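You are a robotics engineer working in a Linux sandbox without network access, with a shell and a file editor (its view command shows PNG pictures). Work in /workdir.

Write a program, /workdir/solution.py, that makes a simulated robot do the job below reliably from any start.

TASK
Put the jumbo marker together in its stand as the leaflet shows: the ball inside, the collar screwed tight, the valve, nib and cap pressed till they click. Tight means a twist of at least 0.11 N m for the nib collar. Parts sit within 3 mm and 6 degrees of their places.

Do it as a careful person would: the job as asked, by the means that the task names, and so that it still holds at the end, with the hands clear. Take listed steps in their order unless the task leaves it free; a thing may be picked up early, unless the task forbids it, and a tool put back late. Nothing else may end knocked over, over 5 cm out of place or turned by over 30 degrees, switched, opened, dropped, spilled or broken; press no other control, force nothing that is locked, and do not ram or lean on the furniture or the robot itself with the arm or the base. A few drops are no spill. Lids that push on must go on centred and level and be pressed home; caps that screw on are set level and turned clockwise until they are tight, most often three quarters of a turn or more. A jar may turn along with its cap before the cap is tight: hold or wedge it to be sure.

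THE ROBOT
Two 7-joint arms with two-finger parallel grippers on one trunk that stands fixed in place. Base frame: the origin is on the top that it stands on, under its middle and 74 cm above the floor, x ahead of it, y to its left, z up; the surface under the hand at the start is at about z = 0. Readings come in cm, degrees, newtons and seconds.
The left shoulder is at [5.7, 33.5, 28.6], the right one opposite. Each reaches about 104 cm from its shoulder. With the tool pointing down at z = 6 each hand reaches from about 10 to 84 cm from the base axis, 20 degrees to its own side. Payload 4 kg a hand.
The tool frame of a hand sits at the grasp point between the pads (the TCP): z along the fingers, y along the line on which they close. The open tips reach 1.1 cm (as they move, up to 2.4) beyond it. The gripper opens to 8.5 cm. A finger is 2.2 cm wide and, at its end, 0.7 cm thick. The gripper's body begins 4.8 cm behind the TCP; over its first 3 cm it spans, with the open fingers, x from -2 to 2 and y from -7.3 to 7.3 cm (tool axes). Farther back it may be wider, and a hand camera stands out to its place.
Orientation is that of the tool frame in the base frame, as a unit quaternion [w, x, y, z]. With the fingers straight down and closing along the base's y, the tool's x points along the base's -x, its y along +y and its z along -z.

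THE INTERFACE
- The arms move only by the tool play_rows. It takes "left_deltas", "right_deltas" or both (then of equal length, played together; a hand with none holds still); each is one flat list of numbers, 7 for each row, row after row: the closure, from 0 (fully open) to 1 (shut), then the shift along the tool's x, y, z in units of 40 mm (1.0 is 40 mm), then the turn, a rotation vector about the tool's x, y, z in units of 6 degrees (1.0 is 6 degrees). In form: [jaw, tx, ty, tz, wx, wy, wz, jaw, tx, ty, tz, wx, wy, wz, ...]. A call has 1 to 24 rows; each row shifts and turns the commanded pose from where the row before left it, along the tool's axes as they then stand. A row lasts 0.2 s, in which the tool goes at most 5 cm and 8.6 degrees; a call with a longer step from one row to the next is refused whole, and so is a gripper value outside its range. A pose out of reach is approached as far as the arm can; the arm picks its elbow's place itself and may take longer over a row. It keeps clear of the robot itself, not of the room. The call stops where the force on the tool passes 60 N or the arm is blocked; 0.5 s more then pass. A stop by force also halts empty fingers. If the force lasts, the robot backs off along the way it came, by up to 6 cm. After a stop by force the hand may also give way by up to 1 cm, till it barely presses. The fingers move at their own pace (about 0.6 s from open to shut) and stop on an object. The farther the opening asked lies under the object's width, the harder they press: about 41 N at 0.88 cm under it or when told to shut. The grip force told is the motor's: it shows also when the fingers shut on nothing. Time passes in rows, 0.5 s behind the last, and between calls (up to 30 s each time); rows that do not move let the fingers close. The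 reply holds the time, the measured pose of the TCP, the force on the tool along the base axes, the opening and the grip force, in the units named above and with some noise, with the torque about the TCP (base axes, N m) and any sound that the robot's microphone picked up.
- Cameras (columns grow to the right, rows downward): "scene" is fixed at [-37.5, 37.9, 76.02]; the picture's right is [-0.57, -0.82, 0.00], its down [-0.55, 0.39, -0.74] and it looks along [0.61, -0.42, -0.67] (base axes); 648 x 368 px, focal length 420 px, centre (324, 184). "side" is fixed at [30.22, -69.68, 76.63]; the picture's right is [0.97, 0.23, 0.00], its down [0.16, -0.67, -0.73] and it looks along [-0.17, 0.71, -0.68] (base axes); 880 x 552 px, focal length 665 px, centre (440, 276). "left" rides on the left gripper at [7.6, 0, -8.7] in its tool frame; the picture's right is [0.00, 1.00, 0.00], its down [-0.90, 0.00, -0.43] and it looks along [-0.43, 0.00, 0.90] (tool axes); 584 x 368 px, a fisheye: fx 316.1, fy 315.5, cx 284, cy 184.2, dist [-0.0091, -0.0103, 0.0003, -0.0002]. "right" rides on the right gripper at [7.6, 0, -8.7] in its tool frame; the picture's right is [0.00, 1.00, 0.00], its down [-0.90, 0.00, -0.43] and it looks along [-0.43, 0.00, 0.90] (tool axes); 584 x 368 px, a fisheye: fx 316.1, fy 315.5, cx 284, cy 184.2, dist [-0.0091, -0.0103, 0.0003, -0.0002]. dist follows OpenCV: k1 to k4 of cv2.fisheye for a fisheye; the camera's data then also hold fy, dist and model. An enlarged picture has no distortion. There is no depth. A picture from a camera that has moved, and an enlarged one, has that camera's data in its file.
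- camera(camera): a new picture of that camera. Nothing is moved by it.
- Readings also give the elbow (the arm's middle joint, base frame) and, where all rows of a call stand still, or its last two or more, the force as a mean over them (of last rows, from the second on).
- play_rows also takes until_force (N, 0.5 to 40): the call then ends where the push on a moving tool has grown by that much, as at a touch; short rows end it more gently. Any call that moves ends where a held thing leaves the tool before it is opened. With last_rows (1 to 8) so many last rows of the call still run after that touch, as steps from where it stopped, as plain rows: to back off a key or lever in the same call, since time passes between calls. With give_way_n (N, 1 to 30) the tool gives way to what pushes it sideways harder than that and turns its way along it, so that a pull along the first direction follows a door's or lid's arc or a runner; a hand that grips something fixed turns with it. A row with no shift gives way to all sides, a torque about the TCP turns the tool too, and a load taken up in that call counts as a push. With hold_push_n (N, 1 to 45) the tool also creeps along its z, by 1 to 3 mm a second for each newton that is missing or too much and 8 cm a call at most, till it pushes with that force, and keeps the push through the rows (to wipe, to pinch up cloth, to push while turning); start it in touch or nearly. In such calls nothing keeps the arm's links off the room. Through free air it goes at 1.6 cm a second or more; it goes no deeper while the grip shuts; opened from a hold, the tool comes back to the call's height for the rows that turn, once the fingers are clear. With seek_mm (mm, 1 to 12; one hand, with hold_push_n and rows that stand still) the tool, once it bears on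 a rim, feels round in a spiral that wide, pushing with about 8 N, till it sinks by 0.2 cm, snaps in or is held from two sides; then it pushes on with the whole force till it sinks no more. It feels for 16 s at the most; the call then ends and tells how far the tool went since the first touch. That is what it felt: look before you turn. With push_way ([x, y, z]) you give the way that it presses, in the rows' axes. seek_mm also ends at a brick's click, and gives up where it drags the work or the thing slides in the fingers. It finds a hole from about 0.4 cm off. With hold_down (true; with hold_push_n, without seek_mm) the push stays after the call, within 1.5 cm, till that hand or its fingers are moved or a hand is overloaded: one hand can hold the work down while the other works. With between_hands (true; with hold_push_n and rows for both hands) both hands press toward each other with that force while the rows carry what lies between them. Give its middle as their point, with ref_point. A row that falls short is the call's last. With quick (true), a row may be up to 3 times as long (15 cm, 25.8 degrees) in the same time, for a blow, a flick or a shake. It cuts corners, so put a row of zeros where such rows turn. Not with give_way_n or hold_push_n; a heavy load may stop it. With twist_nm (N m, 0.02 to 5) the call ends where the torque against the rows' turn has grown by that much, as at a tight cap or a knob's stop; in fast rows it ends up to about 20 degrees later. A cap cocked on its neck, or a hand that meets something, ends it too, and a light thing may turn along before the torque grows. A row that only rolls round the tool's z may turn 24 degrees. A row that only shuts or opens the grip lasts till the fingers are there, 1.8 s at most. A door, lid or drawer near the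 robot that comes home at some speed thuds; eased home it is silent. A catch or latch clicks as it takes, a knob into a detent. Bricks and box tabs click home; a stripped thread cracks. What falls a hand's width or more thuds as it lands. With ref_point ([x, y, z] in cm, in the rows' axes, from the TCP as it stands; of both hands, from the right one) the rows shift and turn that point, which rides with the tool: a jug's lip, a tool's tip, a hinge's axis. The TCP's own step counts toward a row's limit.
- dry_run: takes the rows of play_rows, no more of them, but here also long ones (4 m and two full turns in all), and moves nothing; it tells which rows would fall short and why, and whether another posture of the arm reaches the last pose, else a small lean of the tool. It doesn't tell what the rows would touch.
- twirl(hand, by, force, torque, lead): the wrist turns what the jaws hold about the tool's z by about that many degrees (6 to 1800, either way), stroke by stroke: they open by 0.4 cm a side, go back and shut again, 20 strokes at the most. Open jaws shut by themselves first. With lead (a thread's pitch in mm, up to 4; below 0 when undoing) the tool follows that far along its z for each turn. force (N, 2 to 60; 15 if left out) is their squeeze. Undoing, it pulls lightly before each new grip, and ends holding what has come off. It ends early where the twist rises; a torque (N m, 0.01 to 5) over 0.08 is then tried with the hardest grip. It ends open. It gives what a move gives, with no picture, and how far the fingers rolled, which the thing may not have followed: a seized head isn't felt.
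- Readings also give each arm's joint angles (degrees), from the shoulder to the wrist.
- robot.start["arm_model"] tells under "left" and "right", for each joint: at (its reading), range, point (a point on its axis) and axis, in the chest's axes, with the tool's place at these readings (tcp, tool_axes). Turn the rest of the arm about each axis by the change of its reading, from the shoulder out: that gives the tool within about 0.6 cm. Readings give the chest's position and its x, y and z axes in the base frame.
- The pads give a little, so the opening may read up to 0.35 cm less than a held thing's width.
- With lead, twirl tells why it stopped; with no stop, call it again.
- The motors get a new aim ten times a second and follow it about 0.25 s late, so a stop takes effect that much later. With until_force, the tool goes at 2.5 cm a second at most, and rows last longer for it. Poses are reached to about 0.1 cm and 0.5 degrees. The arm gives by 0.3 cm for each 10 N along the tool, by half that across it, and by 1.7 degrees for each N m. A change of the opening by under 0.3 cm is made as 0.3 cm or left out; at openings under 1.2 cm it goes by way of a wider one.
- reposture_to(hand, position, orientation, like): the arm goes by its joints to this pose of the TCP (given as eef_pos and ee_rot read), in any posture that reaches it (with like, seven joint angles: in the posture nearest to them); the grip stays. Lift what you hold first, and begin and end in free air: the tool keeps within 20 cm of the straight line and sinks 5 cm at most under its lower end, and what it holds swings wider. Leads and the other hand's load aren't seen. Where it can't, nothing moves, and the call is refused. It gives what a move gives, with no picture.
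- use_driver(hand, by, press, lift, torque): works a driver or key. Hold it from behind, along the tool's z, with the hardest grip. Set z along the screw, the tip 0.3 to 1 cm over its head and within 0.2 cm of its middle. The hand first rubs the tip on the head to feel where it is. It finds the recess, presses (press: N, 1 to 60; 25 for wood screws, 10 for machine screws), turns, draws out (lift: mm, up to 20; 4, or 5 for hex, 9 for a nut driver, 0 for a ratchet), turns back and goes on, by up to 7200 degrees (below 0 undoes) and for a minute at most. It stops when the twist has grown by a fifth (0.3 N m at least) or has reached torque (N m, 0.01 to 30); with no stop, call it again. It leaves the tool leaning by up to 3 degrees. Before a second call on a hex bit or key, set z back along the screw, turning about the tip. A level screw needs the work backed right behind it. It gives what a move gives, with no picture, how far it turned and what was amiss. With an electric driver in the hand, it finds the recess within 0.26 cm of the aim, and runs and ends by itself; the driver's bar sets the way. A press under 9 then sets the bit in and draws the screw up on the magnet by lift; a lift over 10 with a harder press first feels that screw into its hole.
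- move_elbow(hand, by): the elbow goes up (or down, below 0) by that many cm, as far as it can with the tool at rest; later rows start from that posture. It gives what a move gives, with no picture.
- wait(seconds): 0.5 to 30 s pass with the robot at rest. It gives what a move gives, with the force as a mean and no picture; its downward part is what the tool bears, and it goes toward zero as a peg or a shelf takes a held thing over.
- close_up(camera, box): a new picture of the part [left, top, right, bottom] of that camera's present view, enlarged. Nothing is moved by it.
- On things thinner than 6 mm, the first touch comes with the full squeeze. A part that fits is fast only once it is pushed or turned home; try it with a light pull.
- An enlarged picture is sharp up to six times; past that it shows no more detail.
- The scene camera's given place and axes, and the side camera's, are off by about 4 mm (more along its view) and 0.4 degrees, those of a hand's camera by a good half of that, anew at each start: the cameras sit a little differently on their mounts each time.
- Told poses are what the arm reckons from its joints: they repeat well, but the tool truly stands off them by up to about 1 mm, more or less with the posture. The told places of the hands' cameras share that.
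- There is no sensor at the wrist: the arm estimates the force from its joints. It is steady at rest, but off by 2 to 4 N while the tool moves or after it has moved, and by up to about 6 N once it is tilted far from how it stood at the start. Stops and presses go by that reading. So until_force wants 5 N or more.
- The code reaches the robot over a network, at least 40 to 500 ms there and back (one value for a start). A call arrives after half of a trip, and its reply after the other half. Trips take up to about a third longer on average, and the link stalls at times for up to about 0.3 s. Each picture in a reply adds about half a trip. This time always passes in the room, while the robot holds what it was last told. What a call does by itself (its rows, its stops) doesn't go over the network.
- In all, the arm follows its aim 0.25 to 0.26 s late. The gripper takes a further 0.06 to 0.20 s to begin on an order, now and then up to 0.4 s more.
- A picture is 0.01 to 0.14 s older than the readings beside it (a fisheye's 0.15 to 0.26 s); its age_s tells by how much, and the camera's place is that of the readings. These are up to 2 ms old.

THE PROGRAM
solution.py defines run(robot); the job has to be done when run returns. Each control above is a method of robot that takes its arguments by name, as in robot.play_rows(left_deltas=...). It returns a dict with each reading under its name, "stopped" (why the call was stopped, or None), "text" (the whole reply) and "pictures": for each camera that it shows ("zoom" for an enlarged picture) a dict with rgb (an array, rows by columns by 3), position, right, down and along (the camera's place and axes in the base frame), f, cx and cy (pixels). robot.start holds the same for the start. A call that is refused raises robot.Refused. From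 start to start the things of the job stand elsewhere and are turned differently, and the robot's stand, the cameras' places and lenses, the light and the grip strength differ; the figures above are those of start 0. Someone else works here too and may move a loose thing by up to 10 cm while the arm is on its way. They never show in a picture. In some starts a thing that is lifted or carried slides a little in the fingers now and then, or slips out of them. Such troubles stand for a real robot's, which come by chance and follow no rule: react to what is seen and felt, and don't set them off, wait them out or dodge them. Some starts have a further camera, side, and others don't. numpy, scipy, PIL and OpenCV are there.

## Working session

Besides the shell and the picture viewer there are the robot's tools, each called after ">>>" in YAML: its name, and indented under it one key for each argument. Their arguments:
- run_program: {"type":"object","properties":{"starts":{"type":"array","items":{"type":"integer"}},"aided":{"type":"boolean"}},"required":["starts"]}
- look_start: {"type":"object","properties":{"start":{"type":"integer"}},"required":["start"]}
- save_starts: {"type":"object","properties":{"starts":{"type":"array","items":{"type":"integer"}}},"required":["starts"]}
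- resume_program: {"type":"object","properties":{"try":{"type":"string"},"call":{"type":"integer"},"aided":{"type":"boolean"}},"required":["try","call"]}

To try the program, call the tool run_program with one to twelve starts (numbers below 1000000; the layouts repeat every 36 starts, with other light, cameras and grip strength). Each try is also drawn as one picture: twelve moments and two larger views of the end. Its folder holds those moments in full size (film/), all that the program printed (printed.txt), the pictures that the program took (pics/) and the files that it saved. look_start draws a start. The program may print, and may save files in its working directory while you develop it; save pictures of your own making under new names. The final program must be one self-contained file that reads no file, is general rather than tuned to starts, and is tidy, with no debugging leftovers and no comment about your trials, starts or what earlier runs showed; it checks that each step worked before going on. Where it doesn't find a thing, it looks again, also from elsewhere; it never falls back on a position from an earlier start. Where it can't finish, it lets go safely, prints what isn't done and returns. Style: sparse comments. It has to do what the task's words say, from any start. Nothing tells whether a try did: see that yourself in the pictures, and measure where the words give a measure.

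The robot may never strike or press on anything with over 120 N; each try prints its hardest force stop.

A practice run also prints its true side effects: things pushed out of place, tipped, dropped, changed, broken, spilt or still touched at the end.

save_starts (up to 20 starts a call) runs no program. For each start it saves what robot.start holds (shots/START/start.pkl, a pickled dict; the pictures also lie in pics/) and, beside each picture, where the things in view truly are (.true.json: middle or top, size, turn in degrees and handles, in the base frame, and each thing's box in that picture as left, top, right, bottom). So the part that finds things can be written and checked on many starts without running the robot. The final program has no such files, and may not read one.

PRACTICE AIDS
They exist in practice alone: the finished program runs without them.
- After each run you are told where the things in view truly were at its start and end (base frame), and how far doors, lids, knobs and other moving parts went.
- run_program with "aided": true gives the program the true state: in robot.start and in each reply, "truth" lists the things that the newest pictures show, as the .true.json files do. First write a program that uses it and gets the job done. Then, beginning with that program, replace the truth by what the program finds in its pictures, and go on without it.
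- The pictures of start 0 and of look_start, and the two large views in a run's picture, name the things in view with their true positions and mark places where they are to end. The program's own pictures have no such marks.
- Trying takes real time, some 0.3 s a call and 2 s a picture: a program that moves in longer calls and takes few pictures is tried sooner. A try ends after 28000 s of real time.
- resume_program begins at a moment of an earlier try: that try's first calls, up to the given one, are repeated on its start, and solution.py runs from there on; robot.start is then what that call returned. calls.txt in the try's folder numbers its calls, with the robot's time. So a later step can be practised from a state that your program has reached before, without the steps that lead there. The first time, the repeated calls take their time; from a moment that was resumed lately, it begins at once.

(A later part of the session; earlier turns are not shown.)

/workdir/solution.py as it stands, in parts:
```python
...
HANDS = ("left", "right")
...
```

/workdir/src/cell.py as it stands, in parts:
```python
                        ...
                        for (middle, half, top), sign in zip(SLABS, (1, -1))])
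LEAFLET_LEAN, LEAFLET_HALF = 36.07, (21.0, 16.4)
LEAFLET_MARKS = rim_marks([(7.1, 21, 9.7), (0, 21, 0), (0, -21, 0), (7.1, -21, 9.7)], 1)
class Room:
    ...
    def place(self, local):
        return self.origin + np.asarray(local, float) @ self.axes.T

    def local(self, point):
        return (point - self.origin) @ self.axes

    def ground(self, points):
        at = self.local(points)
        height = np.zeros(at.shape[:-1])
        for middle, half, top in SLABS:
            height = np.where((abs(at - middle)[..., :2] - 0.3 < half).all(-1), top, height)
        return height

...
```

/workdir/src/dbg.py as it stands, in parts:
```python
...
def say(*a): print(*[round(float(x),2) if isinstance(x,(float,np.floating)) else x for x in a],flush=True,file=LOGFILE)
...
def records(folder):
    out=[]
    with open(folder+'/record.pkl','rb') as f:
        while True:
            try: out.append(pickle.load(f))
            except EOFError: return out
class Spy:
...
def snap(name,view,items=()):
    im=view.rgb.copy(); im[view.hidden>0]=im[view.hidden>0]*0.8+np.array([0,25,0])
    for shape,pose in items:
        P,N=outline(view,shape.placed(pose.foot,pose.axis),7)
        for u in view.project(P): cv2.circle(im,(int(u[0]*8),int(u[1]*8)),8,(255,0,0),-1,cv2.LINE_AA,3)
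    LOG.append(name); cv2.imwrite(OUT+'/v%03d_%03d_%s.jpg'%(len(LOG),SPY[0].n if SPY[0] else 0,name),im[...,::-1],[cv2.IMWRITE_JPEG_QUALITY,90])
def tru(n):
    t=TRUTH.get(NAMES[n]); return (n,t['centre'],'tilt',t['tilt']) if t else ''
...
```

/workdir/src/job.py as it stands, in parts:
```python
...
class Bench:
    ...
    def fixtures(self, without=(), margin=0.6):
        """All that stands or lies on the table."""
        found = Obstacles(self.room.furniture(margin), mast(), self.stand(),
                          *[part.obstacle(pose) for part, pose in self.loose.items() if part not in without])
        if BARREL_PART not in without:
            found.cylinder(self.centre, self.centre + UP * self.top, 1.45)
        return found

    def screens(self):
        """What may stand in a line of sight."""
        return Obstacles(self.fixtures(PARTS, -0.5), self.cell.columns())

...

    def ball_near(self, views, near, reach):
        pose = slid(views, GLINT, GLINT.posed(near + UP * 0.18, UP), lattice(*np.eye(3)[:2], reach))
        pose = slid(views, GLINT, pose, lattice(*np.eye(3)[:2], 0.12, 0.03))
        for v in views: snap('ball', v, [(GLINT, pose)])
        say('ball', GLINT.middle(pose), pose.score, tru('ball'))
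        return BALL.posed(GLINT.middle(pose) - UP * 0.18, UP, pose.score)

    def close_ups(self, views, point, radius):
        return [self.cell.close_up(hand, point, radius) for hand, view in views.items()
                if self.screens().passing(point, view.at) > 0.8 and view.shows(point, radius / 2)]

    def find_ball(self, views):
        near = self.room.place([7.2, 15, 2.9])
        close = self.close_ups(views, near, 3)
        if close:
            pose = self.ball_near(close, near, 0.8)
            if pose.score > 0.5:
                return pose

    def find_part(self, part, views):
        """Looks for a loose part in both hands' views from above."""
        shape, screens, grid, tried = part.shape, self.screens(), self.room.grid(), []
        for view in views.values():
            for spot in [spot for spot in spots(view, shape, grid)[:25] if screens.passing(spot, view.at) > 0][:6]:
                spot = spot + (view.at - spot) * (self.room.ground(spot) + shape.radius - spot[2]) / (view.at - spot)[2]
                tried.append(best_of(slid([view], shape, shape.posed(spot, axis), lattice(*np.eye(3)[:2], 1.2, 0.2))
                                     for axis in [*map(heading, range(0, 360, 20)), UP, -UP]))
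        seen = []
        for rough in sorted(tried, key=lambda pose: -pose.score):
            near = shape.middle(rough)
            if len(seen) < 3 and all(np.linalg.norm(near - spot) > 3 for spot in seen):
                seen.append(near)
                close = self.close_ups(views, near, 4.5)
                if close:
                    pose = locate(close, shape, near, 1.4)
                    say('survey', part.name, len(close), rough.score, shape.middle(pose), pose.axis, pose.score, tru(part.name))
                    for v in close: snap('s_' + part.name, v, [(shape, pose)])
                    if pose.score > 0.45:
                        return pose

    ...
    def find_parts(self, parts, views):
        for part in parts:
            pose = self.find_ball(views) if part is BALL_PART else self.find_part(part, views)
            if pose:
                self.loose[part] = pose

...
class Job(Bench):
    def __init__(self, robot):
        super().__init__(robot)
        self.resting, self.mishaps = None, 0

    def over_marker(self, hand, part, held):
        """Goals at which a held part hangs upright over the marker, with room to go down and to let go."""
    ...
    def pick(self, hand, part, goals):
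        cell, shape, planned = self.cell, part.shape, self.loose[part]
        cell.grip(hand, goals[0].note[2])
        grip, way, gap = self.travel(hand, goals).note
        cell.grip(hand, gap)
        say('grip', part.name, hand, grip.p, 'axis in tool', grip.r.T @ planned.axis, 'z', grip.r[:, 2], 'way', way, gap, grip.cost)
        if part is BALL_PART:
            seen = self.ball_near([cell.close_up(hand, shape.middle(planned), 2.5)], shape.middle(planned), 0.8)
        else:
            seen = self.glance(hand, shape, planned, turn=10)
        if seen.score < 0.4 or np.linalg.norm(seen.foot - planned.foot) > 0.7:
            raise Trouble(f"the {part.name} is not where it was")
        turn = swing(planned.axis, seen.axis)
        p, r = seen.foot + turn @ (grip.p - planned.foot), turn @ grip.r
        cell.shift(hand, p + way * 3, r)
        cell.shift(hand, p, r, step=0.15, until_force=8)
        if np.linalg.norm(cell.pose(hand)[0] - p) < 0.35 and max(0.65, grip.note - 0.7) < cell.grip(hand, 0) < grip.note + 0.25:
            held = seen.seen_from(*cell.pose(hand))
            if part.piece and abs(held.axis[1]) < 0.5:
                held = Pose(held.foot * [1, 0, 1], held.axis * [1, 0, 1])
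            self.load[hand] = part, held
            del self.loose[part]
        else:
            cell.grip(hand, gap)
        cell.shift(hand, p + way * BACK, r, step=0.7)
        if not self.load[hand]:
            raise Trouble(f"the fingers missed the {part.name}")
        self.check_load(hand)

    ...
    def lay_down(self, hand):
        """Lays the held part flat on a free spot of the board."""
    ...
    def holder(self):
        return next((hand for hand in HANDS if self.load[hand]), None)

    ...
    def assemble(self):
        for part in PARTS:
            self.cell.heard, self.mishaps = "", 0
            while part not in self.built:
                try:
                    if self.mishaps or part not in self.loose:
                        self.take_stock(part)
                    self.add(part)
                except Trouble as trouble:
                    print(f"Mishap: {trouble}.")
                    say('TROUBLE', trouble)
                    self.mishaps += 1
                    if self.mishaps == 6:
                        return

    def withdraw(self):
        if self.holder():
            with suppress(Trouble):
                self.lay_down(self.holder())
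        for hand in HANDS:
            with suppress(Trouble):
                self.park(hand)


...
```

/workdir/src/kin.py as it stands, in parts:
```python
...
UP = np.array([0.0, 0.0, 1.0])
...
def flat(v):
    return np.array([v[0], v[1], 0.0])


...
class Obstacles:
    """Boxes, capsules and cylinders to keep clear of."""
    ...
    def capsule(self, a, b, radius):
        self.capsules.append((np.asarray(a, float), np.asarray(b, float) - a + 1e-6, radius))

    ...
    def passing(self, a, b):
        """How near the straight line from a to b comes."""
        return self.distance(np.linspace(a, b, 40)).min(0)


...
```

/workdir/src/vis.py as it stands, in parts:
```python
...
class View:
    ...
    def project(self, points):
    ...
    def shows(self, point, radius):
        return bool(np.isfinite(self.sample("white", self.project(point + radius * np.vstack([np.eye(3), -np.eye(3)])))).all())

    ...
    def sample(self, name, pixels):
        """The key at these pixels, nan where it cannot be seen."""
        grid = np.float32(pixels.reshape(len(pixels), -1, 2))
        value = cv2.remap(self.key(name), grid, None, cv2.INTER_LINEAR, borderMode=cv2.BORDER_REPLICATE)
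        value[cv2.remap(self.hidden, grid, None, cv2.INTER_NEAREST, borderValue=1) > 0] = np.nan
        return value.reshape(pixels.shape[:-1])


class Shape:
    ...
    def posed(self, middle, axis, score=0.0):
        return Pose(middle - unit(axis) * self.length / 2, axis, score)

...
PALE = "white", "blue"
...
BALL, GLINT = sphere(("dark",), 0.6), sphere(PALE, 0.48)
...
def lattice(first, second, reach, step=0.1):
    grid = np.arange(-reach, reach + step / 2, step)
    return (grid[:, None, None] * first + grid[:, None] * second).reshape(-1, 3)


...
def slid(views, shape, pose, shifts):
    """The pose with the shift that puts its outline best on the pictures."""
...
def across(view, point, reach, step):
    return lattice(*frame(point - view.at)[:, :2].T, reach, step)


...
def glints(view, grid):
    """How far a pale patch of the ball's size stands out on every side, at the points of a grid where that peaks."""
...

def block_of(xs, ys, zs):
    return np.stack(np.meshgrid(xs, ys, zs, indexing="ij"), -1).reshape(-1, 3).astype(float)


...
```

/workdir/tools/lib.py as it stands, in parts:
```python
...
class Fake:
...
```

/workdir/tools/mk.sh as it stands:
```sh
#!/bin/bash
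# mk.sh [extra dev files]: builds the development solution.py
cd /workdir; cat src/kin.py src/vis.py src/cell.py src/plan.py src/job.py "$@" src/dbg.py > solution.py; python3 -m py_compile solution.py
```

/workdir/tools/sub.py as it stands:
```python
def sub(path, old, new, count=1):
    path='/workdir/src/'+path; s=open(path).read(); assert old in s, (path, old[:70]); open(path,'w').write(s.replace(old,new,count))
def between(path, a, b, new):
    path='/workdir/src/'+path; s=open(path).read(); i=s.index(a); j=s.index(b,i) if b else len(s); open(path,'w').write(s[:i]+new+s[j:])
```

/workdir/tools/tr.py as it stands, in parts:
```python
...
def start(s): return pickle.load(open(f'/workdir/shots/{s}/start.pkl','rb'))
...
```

```bash
cd /workdir && cat > /tmp/e2.py <<'E'
exec(open('/workdir/tools/sub.py').read())
sub('vis.py','''def block_of(xs''','''def sparkles(view, point):
    """Does the middle of a grey patch of the ball's size mirror a light?"""
    disc = across(view, point, 0.56, 0.04)
    white, blue = (view.sample(key, view.project(point + disc)) for key in PALE)
    out = np.where(np.isfinite(white), np.linalg.norm(disc, axis=1), np.inf)
    middle, rim = out < 0.35, abs(out - 0.46) < 0.09
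    return middle.any() and rim.any() and white[middle].max() > np.percentile(white[rim], 90) + 0.6 and abs(np.median(blue[middle])) < 1.2


def block_of(xs''')
between('job.py','    def ball_near(','    def close_ups','''    def ball_near(self, views, near):
        pose = slid(views, GLINT, GLINT.posed(near + UP * 0.18, UP), lattice(*np.eye(3)[:2], 0.8))
        pose = slid(views, GLINT, pose, lattice(*np.eye(3)[:2], 0.12, 0.03))
        middle = GLINT.middle(pose)
        for v in views: snap('ball', v, [(GLINT, pose)])
        say('ball', middle, pose.score, [sparkles(view, middle) for view in views], tru('ball'))
        return BALL.posed(middle - UP * 0.18, UP, pose.score * any(sparkles(view, middle) for view in views))

''')
between('job.py','    def find_ball(','    def find_part(','''    def find_ball(self, views):
        """Looks for the ball in its dimple, then wherever a pale patch shows."""
        grid, things, found = self.room.grid(), Obstacles(self.screens(), self.fixtures(margin=-0.5)), []
        grid[..., 2] = self.room.ground(grid) + 0.7
        for view in views.values():
            rise = glints(view, grid)
            points, rise = grid[rise > 0.25], rise[rise > 0.25]
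            found += list(points[np.argsort(-rise)][things.passing(points[np.argsort(-rise)], view.at) > 0.2][:6])
        for near in self.room.place(DIMPLE), *(point - UP * 0.2 for point in found):
            close = self.close_ups(views, near, 3)
            if close and (pose := self.ball_near(close, near)).score > 0.45:
                return pose

''')
sub('job.py','''shape.middle(planned), 2.5)], shape.middle(planned), 0.8)''','''shape.middle(planned), 2.5)], shape.middle(planned))''')
sub('job.py','''        for part in parts:
            pose = self.find_ball''','''        for part in reversed(parts):
            pose = self.find_ball''')
sub('cell.py','''LEAFLET_LEAN, LEAFLET_HALF''','''DIMPLE = 7.2, 15.0, 2.9
LEAFLET_LEAN, LEAFLET_HALF''')
sub('job.py','''if seen.score < 0.4 or np.linalg.norm(seen.foot - planned.foot) > 0.7:''','''if seen.score < (0.4 if part.piece else 0.3) or np.linalg.norm(seen.foot - planned.foot) > 0.7:''')
E
python3 /tmp/e2.py; tools/mk.sh; python3 --version; cat > /tmp/b2.py <<'E'
exec(open('/workdir/tools/lib.py').read())
cases=pickle.load(open('/workdir/data/ballcases.pkl','rb'))
import io,contextlib
for s,j,room,views,ball in cases:
    if j==2:
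        with contextlib.redirect_stdout(io.StringIO()):
            spy=Spy(Fake(),records('/workdir/runs/027_start%d'%s)[:1],False); job=Job(spy)
    job.room=room
    T={t['name']:t for t in spy.start['truth']}
    job.centre=flat(np.array(T['marker barrel']['centre']))
    things=Obstacles(job.screens())
    for n in ('pump valve','nib collar','felt nib','jumbo cap'):
        c=np.array(T[n]['centre']); things.capsule(c,c,2.2)
    grid=room.grid(); grid[...,2]=room.ground(grid)+0.7
    for h,view in views.items():
        rise=glints(view,grid); points, rise = grid[rise > 0.25], rise[rise > 0.25]; k=np.argsort(-rise); P,S=points[k],rise[k]
        ok=things.passing(P,view.at)>0.2; P,S=P[ok],S[ok]; d=np.linalg.norm(P-ball,axis=1)
        print(s,j,h,'rank',d.argmin() if d.min()<1.1 else None,'d %.2f'%d.min(),'score %.2f'%S[d.argmin()],S[:7],[room.local(p).round().tolist()[:2] for p in P[:4]])
E
python3 /tmp/b2.py
```

```text
Python 3.13.15
183 2 left rank 0 d 0.10 score 1.48 [1.48 1.1  0.85 0.48 0.39 0.36 0.35] [[7.0, 14.0], [25.0, -16.0], [12.0, -21.0], [25.0, 26.0]]
183 2 right rank 0 d 0.10 score 1.18 [1.18 1.06 1.03 0.91 0.6  0.6  0.57] [[7.0, 14.0], [24.0, 17.0], [24.0, 15.0], [25.0, 19.0]]
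183 4 left rank 0 d 0.10 score 1.46 [1.46 1.15 0.83 0.49 0.45 0.43 0.4 ] [[7.0, 14.0], [13.0, -22.0], [30.0, -19.0], [25.0, -0.0]]
183 4 right rank 0 d 0.36 score 1.12 [1.12 0.79 0.7  0.52 0.52 0.36 0.36] [[6.0, 14.0], [-5.0, 13.0], [-2.0, -10.0], [25.0, -16.0]]
184 2 left rank 11 d 0.46 score 0.35 [0.81 0.79 0.71 0.69 0.67 0.67 0.67] [[5.0, -19.0], [6.0, -21.0], [23.0, -13.0], [29.0, -36.0]]
184 2 right rank None d 11.96 score 0.34 [0.49 0.44 0.42 0.38 0.36 0.36 0.36] [[-16.0, -37.0], [-3.0, 13.0], [-18.0, 0.0], [-24.0, 22.0]]
184 4 left rank 9 d 0.46 score 0.38 [1.06 0.79 0.78 0.78 0.75 0.66 0.64] [[6.0, -19.0], [-2.0, 6.0], [28.0, -35.0], [28.0, -36.0]]
184 4 right rank None d 5.47 score 0.43 [0.94 0.59 0.57 0.52 0.46 0.44 0.43] [[29.0, -33.0], [5.0, -19.0], [-2.0, 7.0], [-10.0, 18.0]]
185 2 left rank 0 d 0.31 score 1.27 [1.27 0.89 0.59 0.59 0.5  0.5  0.39] [[7.0, 14.0], [24.0, -12.0], [22.0, 0.0], [-24.0, -42.0]]
185 2 right rank 0 d 0.31 score 1.11 [1.11 0.64 0.61 0.56 0.51 0.48 0.48] [[7.0, 14.0], [21.0, 11.0], [-28.0, 45.0], [24.0, 16.0]]
185 4 left rank 0 d 0.31 score 1.14 [1.14 0.78 0.78 0.59 0.55 0.54 0.48] [[7.0, 14.0], [29.0, -29.0], [-10.0, -29.0], [-2.0, 6.0]]
185 4 right rank 1 d 0.31 score 0.96 [0.99 0.96 0.65 0.58 0.5  0.48 0.45] [[-6.0, 17.0], [7.0, 14.0], [-5.0, 13.0], [24.0, -12.0]]
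186 2 left rank 1 d 0.46 score 0.89 [1.15 0.89 0.78 0.68 0.62 0.46 0.46] [[9.0, -20.0], [10.0, 34.0], [26.0, -19.0], [-16.0, -3.0]]
186 2 right rank 0 d 0.81 score 1.03 [1.03 0.72 0.71 0.54 0.54 0.48 0.47] [[10.0, 34.0], [23.0, 13.0], [29.0, 29.0], [25.0, -18.0]]
186 4 left rank 3 d 0.14 score 0.53 [1.17 0.6  0.54 0.53 0.42 0.41 0.39] [[9.0, -20.0], [-2.0, 4.0], [-2.0, 23.0], [10.0, 33.0]]
186 4 right rank 0 d 1.07 score 0.93 [0.93 0.89 0.56 0.52 0.5  0.49 0.45] [[9.0, 34.0], [-5.0, 13.0], [-16.0, 49.0], [7.0, -20.0]]
187 2 left rank 0 d 0.19 score 1.22 [1.22 0.72 0.65 0.54 0.54 0.53 0.46] [[4.0, 13.0], [22.0, 0.0], [21.0, -10.0], [11.0, -24.0]]
187 2 right rank 0 d 0.14 score 0.88 [0.88 0.66 0.59 0.58 0.56 0.55 0.47] [[5.0, 13.0], [22.0, 0.0], [10.0, -23.0], [-29.0, 46.0]]
187 4 left rank 0 d 0.19 score 0.93 [0.93 0.74 0.72 0.58 0.58 0.52 0.52] [[4.0, 13.0], [26.0, -32.0], [24.0, -29.0], [-2.0, 4.0]]
187 4 right rank 1 d 0.29 score 0.64 [0.83 0.64 0.64 0.5  0.48 0.41 0.4 ] [[22.0, -19.0], [4.0, 13.0], [10.0, -23.0], [9.0, 13.0]]
188 2 left rank 3 d 0.19 score 0.63 [0.77 0.7  0.64 0.63 0.45 0.4  0.4 ] [[26.0, -19.0], [-16.0, -39.0], [24.0, -12.0], [3.0, 4.0]]
188 2 right rank 7 d 0.17 score 0.41 [0.65 0.64 0.55 0.5  0.49 0.43 0.43] [[28.0, 29.0], [23.0, 1.0], [-21.0, 22.0], [22.0, 12.0]]
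188 4 left rank 0 d 0.17 score 1.28 [1.28 0.84 0.81 0.53 0.45 0.36 0.36] [[3.0, 5.0], [27.0, -20.0], [30.0, -22.0], [-0.0, -11.0]]
188 4 right rank 0 d 0.17 score 0.90 [0.9  0.64 0.62 0.5  0.49 0.47 0.42] [[3.0, 5.0], [-16.0, 49.0], [-6.0, 16.0], [-16.0, 46.0]]
189 2 left rank 0 d 0.16 score 1.36 [1.36 0.9  0.71 0.65 0.62 0.44 0.44] [[7.0, 16.0], [28.0, -28.0], [26.0, -26.0], [22.0, -10.0]]
189 2 right rank 0 d 0.42 score 0.77 [0.77 0.49 0.47 0.46 0.46 0.36 0.35] [[6.0, 16.0], [20.0, -22.0], [-10.0, -2.0], [26.0, -52.0]]
189 4 left rank 0 d 0.16 score 1.41 [1.41 0.82 0.82 0.81 0.69 0.64 0.48] [[7.0, 16.0], [24.0, -27.0], [26.0, -28.0], [22.0, -23.0]]
189 4 right rank 1 d 0.45 score 0.70 [0.74 0.7  0.66 0.58 0.55 0.55 0.55] [[-6.0, 16.0], [6.0, 16.0], [-5.0, 13.0], [-16.0, 46.0]]
```

```bash
cd /workdir && cat > /tmp/e3.py <<'E'
exec(open('/workdir/tools/sub.py').read())
between('job.py','            rise = glints(view, grid)','        for near in self.room.place(DIMPLE)','''            rise = glints(view, grid)
            points = grid[rise > 0.25][np.argsort(-rise[rise > 0.25])]
            found += list(points[things.passing(points, view.at) > 0.2][:8])
''')
sub('job.py','''                except Trouble as trouble:
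                    print(f"Mishap: {trouble}.")
                    say('TROUBLE', trouble)''','''                except self.setbacks as trouble:
                    print(f"Mishap: {trouble}.")
                    say('TROUBLE', trouble if isinstance(trouble, Trouble) else traceback.format_exc())''')
sub('job.py','''        self.resting, self.mishaps = None, 0
''','''        self.resting, self.mishaps = None, 0
        self.setbacks = Trouble, robot.Refused, ValueError, cv2.error
''')
sub('job.py','''            with suppress(Trouble):
                self.lay_down(self.holder())
        for hand in HANDS:
            with suppress(Trouble):''','''            with suppress(*self.setbacks):
                self.lay_down(self.holder())
        for hand in HANDS:
            with suppress(*self.setbacks):''')
E
python3 /tmp/e3.py; tools/mk.sh; cp solution.py old/sol_028.py
```

```text
(no output)
```

>>> run_program:
  starts: [144,149,150,169,172,226,228,231,232,233,234,235]
  aided: true

```text
start 144: the program ran to its end; ended at 728 s after 305 calls; force stops 0; side effects: none; picture: runs/028_start144/film.png
truly, at the start (base frame, cm): mixing ball middle [21.6, 20.5, 2.9], turned -78.0 degrees; pump valve middle [3.1, 21.9, 1.0], turned -25.0 degrees; nib collar middle [14.3, -11.6, 2.5], turned 82.0 degrees; felt nib middle [15.7, 15.6, 1.8], turned -98.0 degrees; jumbo cap middle [28.8, -26.8, 1.4], turned 89.0 degrees; jumbo marker leaflet middle [50.3, 15.8, 13.3], turned -77.0 degrees; parts block middle [16.6, 19.4, 1.8], turned -78.0 degrees; marker barrel middle [17.8, 4.3, 7.4], turned -78.0 degrees; marker parts board middle [21.7, 5.2, 0.6], turned -78.0 degrees; marker stand middle [17.8, 4.3, 3.2], turned -78.0 degrees
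truly, at the end (base frame, cm): mixing ball middle [17.7, 4.5, 2.8], turned -96.0 degrees; pump valve middle [17.9, 4.3, 12.5], turned -133.0 degrees; nib collar middle [17.9, 4.3, 13.8], turned -42.0 degrees; felt nib middle [17.9, 4.3, 16.1], turned -49.0 degrees; jumbo cap middle [17.9, 4.3, 16.0], turned 115.0 degrees; gift box middle [63.2, -50.7, 36.6], turned -78.0 degrees; jumbo marker leaflet middle [50.3, 15.8, 13.3], turned -77.0 degrees; daisy mug middle [60.8, -50.6, 3.7], turned -83.0 degrees
The marker is put together.

start 149: the program ran to its end; ended at 753 s after 370 calls; force stops 0; side effects: none; picture: runs/028_start149/film.png
truly, at the start (base frame, cm): mixing ball middle [25.1, 15.0, 2.9], turned -88.0 degrees; pump valve middle [24.2, 6.4, 2.2], turned -102.0 degrees; nib collar middle [22.9, -27.3, 1.3], turned -70.0 degrees; felt nib middle [6.0, -13.4, 0.6], turned -156.0 degrees; jumbo cap middle [20.6, 6.2, 2.6], turned -82.0 degrees; jumbo marker leaflet middle [51.1, -5.0, 13.3], turned -79.0 degrees; parts block middle [19.9, 14.8, 1.8], turned -88.0 degrees; marker barrel middle [18.5, -0.2, 7.4], turned -88.0 degrees; marker parts board middle [22.4, -0.1, 0.6], turned -88.0 degrees; gift box middle [53.4, -62.4, 36.6], turned -88.0 degrees; marker stand middle [18.5, -0.2, 3.2], turned -88.0 degrees
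truly, at the end (base frame, cm): mixing ball middle [18.6, -0.2, 2.8], turned -97.0 degrees; pump valve middle [18.4, -0.2, 12.5], turned -84.0 degrees; nib collar middle [18.4, -0.2, 13.8], turned -103.0 degrees; felt nib middle [18.4, -0.2, 16.1], turned -75.0 degrees; jumbo cap middle [18.4, -0.2, 16.0], turned 78.0 degrees; gift box middle [53.4, -62.4, 36.6], turned -88.0 degrees; parts block middle [19.9, 14.8, 1.8], turned -88.0 degrees
Mishap: the ball is not where it was.
Mishap: the ball is not where it was.
Mishap: the ball is not where it was.
The marker is put together.

start 150: the program ran to its end; ended at 635 s after 281 calls; force stops 0; side effects: none; picture: runs/028_start150/film.png
truly, at the start (base frame, cm): mixing ball middle [30.8, 8.1, 2.9], turned -121.0 degrees; pump valve middle [25.8, 23.8, 0.9], turned 114.0 degrees; nib collar middle [11.1, -8.4, 2.5], turned -164.0 degrees; felt nib middle [18.9, 16.3, 1.8], turned 164.0 degrees; jumbo cap middle [11.8, -24.4, 2.6], turned 137.0 degrees; jumbo marker leaflet middle [46.7, -15.6, 13.3], turned -118.0 degrees; marker barrel middle [16.9, -1.0, 7.4], turned -121.0 degrees; marker parts board middle [20.3, -3.1, 0.6], turned -121.0 degrees; marker stand middle [16.9, -1.0, 3.2], turned -121.0 degrees; parts block middle [26.4, 10.8, 1.8], turned -121.0 degrees
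truly, at the end (base frame, cm): mixing ball middle [16.7, -1.0, 2.8], turned -107.0 degrees; pump valve middle [16.9, -1.0, 12.5], turned -119.0 degrees; nib collar middle [16.9, -1.0, 13.8], turned 42.0 degrees; felt nib middle [16.9, -1.0, 16.1], turned 36.0 degrees; jumbo cap middle [16.9, -1.0, 16.0], turned 39.0 degrees; gift box middle [11.5, -72.1, 36.6], turned -121.0 degrees; jumbo marker leaflet middle [46.7, -15.6, 13.3], turned -118.0 degrees
The marker is put together.

start 169: the program ran to its end; ended at 554 s after 281 calls; force stops 0; side effects: none; picture: runs/028_start169/film.png
truly, at the start (base frame, cm): mixing ball middle [27.5, 20.2, 2.9], turned -95.0 degrees; pump valve middle [19.5, 15.6, 2.1], turned 67.0 degrees; nib collar middle [13.2, -3.6, 2.5], turned -78.0 degrees; felt nib middle [11.4, 27.2, 0.6], turned -99.0 degrees; jumbo cap middle [23.1, 13.2, 2.6], turned 74.0 degrees; jumbo marker leaflet middle [49.6, 8.1, 13.3], turned -96.0 degrees; marker barrel middle [19.1, 5.8, 7.4], turned -95.0 degrees; marker parts board middle [23.1, 5.5, 0.6], turned -95.0 degrees; marker stand middle [19.1, 5.8, 3.2], turned -95.0 degrees; parts block middle [22.3, 20.6, 1.8], turned -95.0 degrees
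truly, at the end (base frame, cm): mixing ball middle [18.9, 5.9, 2.8], turned -77.0 degrees; pump valve middle [19.0, 5.8, 12.5], turned -50.0 degrees; nib collar middle [19.0, 5.8, 13.8], turned -41.0 degrees; felt nib middle [11.4, 27.2, 0.6], turned -99.0 degrees; jumbo cap middle [23.1, 13.2, 2.6], turned 74.0 degrees; gift box middle [46.3, -60.1, 36.6], turned -95.0 degrees; parts block middle [22.3, 20.6, 1.8], turned -95.0 degrees; daisy mug middle [43.9, -59.3, 3.7], turned -100.0 degrees
Mishap: the nib cannot be reached.
Mishap: the nib cannot be reached.
Mishap: the nib cannot be reached.
Mishap: the nib cannot be reached.
Mishap: the nib cannot be reached.
Mishap: the nib cannot be reached.
Not done: nib, cap

start 172: the program ran to its end; ended at 951 s after 412 calls; force stops 0; side effects: none; picture: runs/028_start172/film.png
truly, at the start (base frame, cm): mixing ball middle [31.8, 12.1, 2.9], turned -104.0 degrees; pump valve middle [27.1, 19.5, 2.2], turned 64.0 degrees; nib collar middle [19.8, -33.7, 1.3], turned 63.0 degrees; felt nib middle [23.5, 9.8, 1.8], turned 114.0 degrees; jumbo cap middle [9.6, -27.0, 1.4], turned 30.0 degrees; marker barrel middle [21.1, -0.6, 7.4], turned -104.0 degrees; jumbo marker leaflet middle [52.0, -6.5, 13.3], turned -99.0 degrees; parts block middle [26.8, 13.4, 1.8], turned -104.0 degrees; marker stand middle [21.1, -0.6, 3.2], turned -104.0 degrees; marker parts board middle [25.0, -1.6, 0.6], turned -104.0 degrees
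truly, at the end (base frame, cm): mixing ball middle [21.2, -0.4, 2.8], turned -107.0 degrees; pump valve middle [21.2, -0.6, 12.5], turned -89.0 degrees; nib collar middle [21.2, -0.6, 13.8], turned 82.0 degrees; felt nib middle [21.2, -0.6, 16.1], turned -160.0 degrees; jumbo cap middle [21.2, -0.6, 16.0], turned -99.0 degrees; gift box middle [37.1, -70.2, 36.6], turned -104.0 degrees; parts block middle [26.7, 13.4, 1.8], turned -104.0 degrees
truly, parts that move: window sash turns from 0 (shut) to 80 (open) degrees: 0 at the start, 0 to 0 on the way, 0 at the end
Mishap: the nib is not where it was.
Mishap: the nib does not go in.
The marker is put together.

start 226: the program ran to its end; ended at 681 s after 264 calls; force stops 0; side effects: none; picture: runs/028_start226/film.png
truly, at the start (base frame, cm): mixing ball middle [28.5, 10.3, 2.9], turned -100.0 degrees; pump valve middle [21.5, 19.1, 2.1], turned 69.0 degrees; nib collar middle [15.3, -24.2, 2.5], turned 47.0 degrees; felt nib middle [10.7, 14.2, 0.6], turned -14.0 degrees; jumbo cap middle [17.4, -11.7, 2.6], turned -63.0 degrees; jumbo marker leaflet middle [51.7, -3.4, 13.3], turned -91.0 degrees; parts block middle [23.4, 11.3, 1.8], turned -100.0 degrees; marker barrel middle [18.8, -3.2, 7.4], turned -100.0 degrees; marker stand middle [18.8, -3.2, 3.2], turned -100.0 degrees; marker parts board middle [22.7, -3.9, 0.6], turned -100.0 degrees
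truly, at the end (base frame, cm): mixing ball middle [18.6, -3.4, 2.8], turned -69.0 degrees; pump valve middle [18.8, -3.3, 12.5], turned -56.0 degrees; nib collar middle [18.8, -3.3, 13.8], turned 61.0 degrees; felt nib middle [18.8, -3.3, 16.1], turned 38.0 degrees; jumbo cap middle [18.8, -3.3, 16.0], turned 96.0 degrees; gift box middle [39.6, -71.4, 36.6], turned -100.0 degrees; parts block middle [23.4, 11.2, 1.8], turned -100.0 degrees
truly, parts that move: window sash turns from 0 (shut) to 80 (open) degrees: 0 at the start, 0 to 0 on the way, 0 at the end
The marker is put together.

start 228: the program ran to its end; ended at 639 s after 261 calls; force stops 0; side effects: none; picture: runs/028_start228/film.png
truly, at the start (base frame, cm): mixing ball middle [18.8, -3.4, 2.9], turned -43.0 degrees; pump valve middle [29.9, -15.2, 2.1], turned -127.0 degrees; nib collar middle [33.2, -34.0, 2.5], turned 137.0 degrees; felt nib middle [17.5, -13.6, 1.8], turned -131.0 degrees; jumbo cap middle [30.4, -24.0, 2.6], turned 86.0 degrees; jumbo marker leaflet middle [41.1, 8.3, 13.3], turned -50.0 degrees; marker barrel middle [24.9, -18.9, 7.4], turned -43.0 degrees; marker parts board middle [27.6, -16.0, 0.6], turned -43.0 degrees; marker stand middle [24.9, -18.9, 3.2], turned -43.0 degrees; window handle middle [52.7, 24.0, 68.7], turned to 0.0 degrees (shut 0.0, open 90.0)
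truly, at the end (base frame, cm): mixing ball middle [24.8, -18.7, 2.8], turned -23.0 degrees; pump valve middle [24.9, -18.9, 12.5], turned -33.0 degrees; nib collar middle [24.9, -18.9, 13.8], turned -83.0 degrees; felt nib middle [24.9, -18.9, 16.1], turned -67.0 degrees; jumbo cap middle [24.9, -18.9, 16.0], turned -99.0 degrees
truly, parts that move: window handle turns from 0 (shut) to 90 (open) degrees: 0 at the start, 0 to 0 on the way, 0 at the end
The marker is put together.

start 231: the program ran to its end; ended at 733 s after 249 calls; force stops 0; side effects: none; picture: runs/028_start231/film.png
truly, at the start (base frame, cm): mixing ball middle [19.5, -0.7, 2.9], turned -35.0 degrees; pump valve middle [22.1, -8.2, 2.1], turned 164.0 degrees; nib collar middle [42.4, -26.5, 2.5], turned -69.0 degrees; felt nib middle [32.2, -20.1, 1.8], turned -83.0 degrees; jumbo cap middle [48.8, -22.0, 2.6], turned 8.0 degrees; jumbo marker leaflet middle [42.0, 13.5, 13.3], turned -27.0 degrees; marker barrel middle [27.6, -15.3, 7.4], turned -35.0 degrees; marker parts board middle [29.9, -12.0, 0.6], turned -35.0 degrees
truly, at the end (base frame, cm): mixing ball middle [27.4, -15.3, 2.8], turned -52.0 degrees; pump valve middle [27.6, -15.3, 12.5], turned -54.0 degrees; nib collar middle [27.6, -15.3, 13.8], turned 34.0 degrees; felt nib middle [27.6, -15.3, 16.1], turned -61.0 degrees; jumbo cap middle [27.6, -15.3, 16.0], turned -46.0 degrees
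The marker is put together.

start 232: the program ran to its end; ended at 852 s after 392 calls; force stops 0; side effects: none; picture: runs/028_start232/film.png
truly, at the start (base frame, cm): mixing ball middle [22.7, 16.6, 2.9], turned -90.0 degrees; pump valve middle [9.2, -8.5, 2.1], turned -54.0 degrees; nib collar middle [16.4, -20.7, 2.5], turned -124.0 degrees; felt nib middle [15.1, 25.1, 1.8], turned -151.0 degrees; jumbo cap middle [9.5, -15.5, 2.6], turned 13.0 degrees; jumbo marker leaflet middle [49.7, 5.5, 13.3], turned -86.0 degrees; parts block middle [17.5, 16.6, 1.8], turned -90.0 degrees; marker barrel middle [15.5, 1.6, 7.4], turned -90.0 degrees; marker parts board middle [19.5, 1.6, 0.6], turned -90.0 degrees; marker stand middle [15.5, 1.6, 3.2], turned -90.0 degrees
truly, at the end (base frame, cm): mixing ball middle [15.5, 1.7, 2.8], turned -138.0 degrees; pump valve middle [15.5, 1.5, 12.5], turned 63.0 degrees; nib collar middle [15.5, 1.5, 13.8], turned 78.0 degrees; felt nib middle [15.5, 1.5, 16.1], turned -153.0 degrees; jumbo cap middle [15.5, 1.5, 16.0], turned -117.0 degrees; gift box middle [48.1, -61.9, 36.6], turned -90.0 degrees; parts block middle [17.5, 16.6, 1.8], turned -90.0 degrees
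Mishap: the nib slipped out of the fingers.
Mishap: the cap slipped out of the fingers.
The marker is put together.

start 233: the program ran to its end; ended at 588 s after 274 calls; force stops 0; side effects: none; picture: runs/028_start233/film.png
truly, at the start (base frame, cm): mixing ball middle [28.0, 15.1, 2.9], turned -95.0 degrees; pump valve middle [26.9, 24.9, 1.6], turned 98.0 degrees; nib collar middle [12.4, -14.6, 2.5], turned -58.0 degrees; felt nib middle [16.8, -11.0, 1.8], turned -125.0 degrees; jumbo cap middle [18.7, -19.5, 2.6], turned -178.0 degrees; jumbo marker leaflet middle [51.2, 0.4, 13.3], turned -90.0 degrees; parts block middle [22.9, 15.5, 1.8], turned -95.0 degrees; marker barrel middle [19.6, 0.7, 7.4], turned -95.0 degrees; marker parts board middle [23.5, 0.4, 0.6], turned -95.0 degrees; marker stand middle [19.6, 0.7, 3.2], turned -95.0 degrees
truly, at the end (base frame, cm): mixing ball middle [19.3, 0.7, 2.8], turned -87.0 degrees; pump valve middle [19.5, 0.7, 12.5], turned -29.0 degrees; nib collar middle [19.5, 0.7, 13.8], turned 85.0 degrees; felt nib middle [19.5, 0.7, 16.1], turned 70.0 degrees; jumbo cap middle [19.5, 0.7, 16.0], turned 36.0 degrees; gift box middle [46.4, -65.3, 36.6], turned -95.0 degrees; parts block middle [22.8, 15.5, 1.8], turned -95.0 degrees
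The marker is put together.

start 234: the program ran to its end; ended at 609 s after 294 calls; force stops 0; side effects: none; picture: runs/028_start234/film.png
truly, at the start (base frame, cm): mixing ball middle [25.2, 16.4, 2.9], turned -88.0 degrees; pump valve middle [17.2, 19.8, 2.1], turned 54.0 degrees; nib collar middle [18.2, -20.4, 2.5], turned 172.0 degrees; felt nib middle [24.1, -5.9, 1.8], turned 129.0 degrees; jumbo cap middle [24.8, -12.3, 2.6], turned 76.0 degrees; jumbo marker leaflet middle [49.8, 8.9, 13.3], turned -83.0 degrees; marker barrel middle [18.6, 1.1, 7.4], turned -88.0 degrees; parts block middle [20.0, 16.2, 1.8], turned -88.0 degrees; marker stand middle [18.6, 1.1, 3.2], turned -88.0 degrees; marker parts board middle [22.6, 1.3, 0.6], turned -88.0 degrees
truly, at the end (base frame, cm): mixing ball middle [18.7, 1.0, 2.8], turned -126.0 degrees; pump valve middle [18.5, 1.0, 12.5], turned -20.0 degrees; nib collar middle [18.5, 1.0, 13.8], turned 34.0 degrees; felt nib middle [18.5, 1.0, 16.1], turned -12.0 degrees; jumbo cap middle [18.5, 1.0, 16.0], turned -47.0 degrees; gift box middle [53.6, -61.0, 36.6], turned -88.0 degrees; parts block middle [20.0, 16.2, 1.8], turned -88.0 degrees
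Mishap: the nib is not where it was.
The marker is put together.

start 235: the program ran to its end; ended at 642 s after 296 calls; force stops 0; side effects: none; picture: runs/028_start235/film.png
truly, at the start (base frame, cm): mixing ball middle [24.6, 19.3, 2.9], turned -90.0 degrees; pump valve middle [21.0, -13.1, 2.1], turned 156.0 degrees; nib collar middle [18.2, -4.8, 2.5], turned -158.0 degrees; felt nib middle [26.7, 28.0, 1.8], turned -147.0 degrees; jumbo cap middle [9.9, -16.5, 2.6], turned -25.0 degrees; jumbo marker leaflet middle [49.2, 6.5, 13.3], turned -100.0 degrees; parts block middle [19.4, 19.3, 1.8], turned -90.0 degrees; marker barrel middle [17.4, 4.3, 7.4], turned -90.0 degrees; gift box middle [49.6, -59.4, 36.6], turned -90.0 degrees
truly, at the end (base frame, cm): mixing ball middle [17.2, 4.3, 2.8], turned -121.0 degrees; pump valve middle [17.3, 4.2, 12.5], turned 54.0 degrees; nib collar middle [17.3, 4.2, 13.8], turned 68.0 degrees; felt nib middle [17.3, 4.2, 16.1], turned -84.0 degrees; jumbo cap middle [17.3, 4.2, 16.0], turned -172.0 degrees; gift box middle [49.6, -59.4, 36.6], turned -90.0 degrees; daisy mug middle [47.2, -58.7, 3.7], turned -95.0 degrees
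Mishap: the cap is not where it was.
The marker is put together.
```

```bash
cd /workdir && f(){ grep -v -E '^  #|^travel|^  route' runs/028_start$1/log.txt | cut -c1-230; }; echo 149; f 149 | grep -n -E 'ball|TROUBLE|room' | head -40; echo 234; f 234 | grep -B6 -A14 TROUBLE; echo 235; f 235 | grep -B6 -A10 TROUBLE
```

```text
149
1:room [18.4  -0.32  2.51] 0.79 [41.74 -6.33 10.6 ] 0.57
7:ball [25.04 15.01  3.08] 0.86 [np.True_, np.False_] ('ball', [25.1, 15.0, 2.9], 'tilt', 0)
8:options ball [('left', [2.3, 2.3]), ('right', [1.4, 1.5])]
9:grip ball right [25.04 15.01  4.96] axis in tool [ 0.  0. -1.] z [-0. -0. -1.] way [0. 0. 1.] 2.6 0.0
10:ball [24.98 15.08  3.08] 0.87 [np.False_] ('ball', [25.1, 15.0, 2.9], 'tilt', 0)
11:TROUBLE the ball is not where it was
12:room [18.4  -0.32  2.23] 0.78 [41.75 -6.32 10.51] 0.58
18:ball [25.04 15.01  3.08] 0.86 [np.True_, np.False_] ('ball', [25.1, 15.0, 2.9], 'tilt', 0)
19:options ball [('left', [2.3, 2.3]), ('right', [1.5, 1.6])]
20:grip ball right [25.04 15.01  4.96] axis in tool [ 0.  0. -1.] z [-0. -0. -1.] way [0. 0. 1.] 2.6 0.0
21:ball [25.1  15.14  3.08] 0.87 [np.False_] ('ball', [25.1, 15.0, 2.9], 'tilt', 0)
22:TROUBLE the ball is not where it was
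23:room [18.51 -0.32  2.23] 0.79 [41.71 -6.27 10.51] 0.57
29:ball [25.05 14.98  3.08] 0.86 [np.True_, np.False_] ('ball', [25.1, 15.0, 2.9], 'tilt', 0)
30:options ball [('left', [3.9, 3.9]), ('right', [3.3, 3.4])]
31:grip ball right [25.05 14.98  4.96] axis in tool [ 0.  0. -1.] z [-0. -0. -1.] way [0. 0. 1.] 2.6 0.0
32:ball [25.11 15.14  3.08] 0.87 [np.False_] ('ball', [25.1, 15.0, 2.9], 'tilt', 0)
33:TROUBLE the ball is not where it was
34:room [18.4  -0.32  2.23] 0.79 [41.75 -6.32 10.51] 0.56
40:ball [25.04 15.    3.08] 0.85 [np.True_, np.False_] ('ball', [25.1, 15.0, 2.9], 'tilt', 0)
41:options ball [('left', [3.4, 3.5]), ('right', [2.9, 3.0])]
42:grip ball right [25.04 15.    4.96] axis in tool [ 0.  0. -1.] z [-0. -0. -1.] way [0. 0. 1.] 2.6 0.0
43:ball [25.14 15.1   3.08] 0.87 [np.True_] ('ball', [25.1, 15.0, 2.9], 'tilt', 0)
45:ball in hand [-0.06  0.    2.03] [-0.    0.01  2.03] [18.45 -0.4  17.35] ('ball', [18.5, -0.4, 17.4], 'tilt', 1)
46:drop [18.48 -0.16 13.03] ('ball', [18.5, -0.2, 13.7], 'tilt', 1) ('barrel', [18.5, -0.2, 7.4], 'tilt', 0)
47:inside [ 0. -0.  0.] 0.87 ('ball', [18.5, -0.1, 2.8], 'tilt', 2)
234
collar below [18.54  1.02 11.9 ] 0.83 [18.51  1.    0.  ] ('collar', [18.5, 1.0, 13.8], 'tilt', 0)
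twirled 1073.0 the twist at the wrist rose to the torque asked for [18.51  1.   12.78] [18.54  1.02 11.9 ] ('collar', [18.5, 1.0, 13.8], 'tilt', 0)
inspect nib [24.08 -5.73  1.8 ] [-0.8  -0.59  0.  ] 0.95 0.82 ('nib', [24.1, -5.8, 1.8], 'tilt', 90)
options nib [('left', [5.8, 6.0]), ('right', [5.1, 5.8])]
grip nib right [23.43 -6.48  3.88] axis in tool [1. 0. 0.] z [-0.06  0.08 -0.99] way [0. 0. 1.] 2.09 2.4
glance [ 0.98 -0.94 -0.  ] 3.8 0.47
TROUBLE the nib is not where it was
room [18.61  1.13  2.17] 0.8 [40.39  7.71  6.49] 0.59
marker [18.61  1.1   1.2 ] 0.43 [18.56  1.09 11.92] 0.88 ('barrel', [18.5, 1.0, 7.4], 'tilt', 0)
survey cap 2 0.87 [ 24.73 -11.86   2.62] [ 1.   -0.02 -0.01] 0.98 ('cap', [24.8, -12.0, 2.6], 'tilt', 90)
survey nib 2 0.87 [ 30.46 -11.29   1.82] [-0.8  -0.61  0.01] 0.92 ('nib', [30.5, -11.4, 1.8], 'tilt', 90)
inspect nib [ 30.51 -11.36   1.8 ] [-0.8  -0.61  0.  ] 0.96 0.77 ('nib', [30.5, -11.4, 1.8], 'tilt', 90)
options nib [('left', [6.0, 6.0]), ('right', [5.5, 5.7])]
grip nib right [ 29.74 -11.95   3.75] axis in tool [ 1. -0. -0.] z [-0. -0. -1.] way [0. 0. 1.] 2.09 1.24
glance [ 0.02 -0.03  0.  ] 0.12 0.97
  crown [ 0.02 -0.05  0.03] 0.94
  crown [ 0.03 -0.04  0.06] 0.95
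sight [0.09 0.03 0.12] 0.39 0.46 centre [18.6   1.05  0.  ] ('barrel', [18.5, 1.0, 7.4], 'tilt', 0) ('nib', [18.6, 1.1, 19.5], 'tilt', 0)
  crown [ 0.02 -0.02  0.03] 0.95
lined up [-0.04  0.11 -0.2 ] 0.88 0.44
  crown [0.03 0.03 0.01] 0.94
235
witness [-0.07  0.38  0.11] 0.36 0.91
pressed nib 15.9 17.82 17.9 heard: snap ('nib', [17.3, 4.1, 16.0], 'tilt', 1)
inspect cap [  9.79 -16.51   2.64] [0.38 0.92 0.02] 0.94 0.65 ('cap', [9.9, -16.5, 2.6], 'tilt', 89)
options cap [('left', [2.7, 2.8]), ('right', [2.9, 3.0])]
grip cap left [ 10.16 -15.61   3.95] axis in tool [-0.94 -0.   -0.34] z [-0.12 -0.3  -0.94] way [0. 0. 1.] 4.2 0.84
glance [ 1.21 -0.72 -0.  ] 5.27 0.37
TROUBLE the cap is not where it was
room [17.21  4.22 -0.22] 0.78 [ 39.73   8.24 -10.54] 0.59
marker [17.29  4.29  1.2 ] 0.27 [17.22  4.25 11.9 ] 0.8 ('barrel', [17.3, 4.2, 7.4], 'tilt', 0)
survey cap 2 0.83 [ 16.1  -10.24   2.61] [0.98 0.22 0.  ] 0.92 ('cap', [16.3, -10.3, 2.6], 'tilt', 90)
inspect cap [ 16.19 -10.32   2.61] [ 0.98  0.21 -0.  ] 0.98 0.79 ('cap', [16.3, -10.3, 2.6], 'tilt', 90)
options cap [('left', [2.6, 2.7]), ('right', [2.7, 2.8])]
grip cap left [ 16.82 -10.18   3.97] axis in tool [-0.98 -0.   -0.17] z [-0.17 -0.04 -0.98] way [0. 0. 1.] 4.2 0.78
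glance [ 0.08 -0.04  0.  ] 0.07 0.98
  crown [ 0.08 -0.09 -0.03] 0.75
  crown [0.17 0.16 0.01] 0.85
sight [0.03 0.04 0.07] 0.29 0.83 centre [17.37  4.31  0.  ] ('barrel', [17.3, 4.2, 7.4], 'tilt', 0) ('cap', [17.2, 4.2, 22.1], 'tilt', 0)
```

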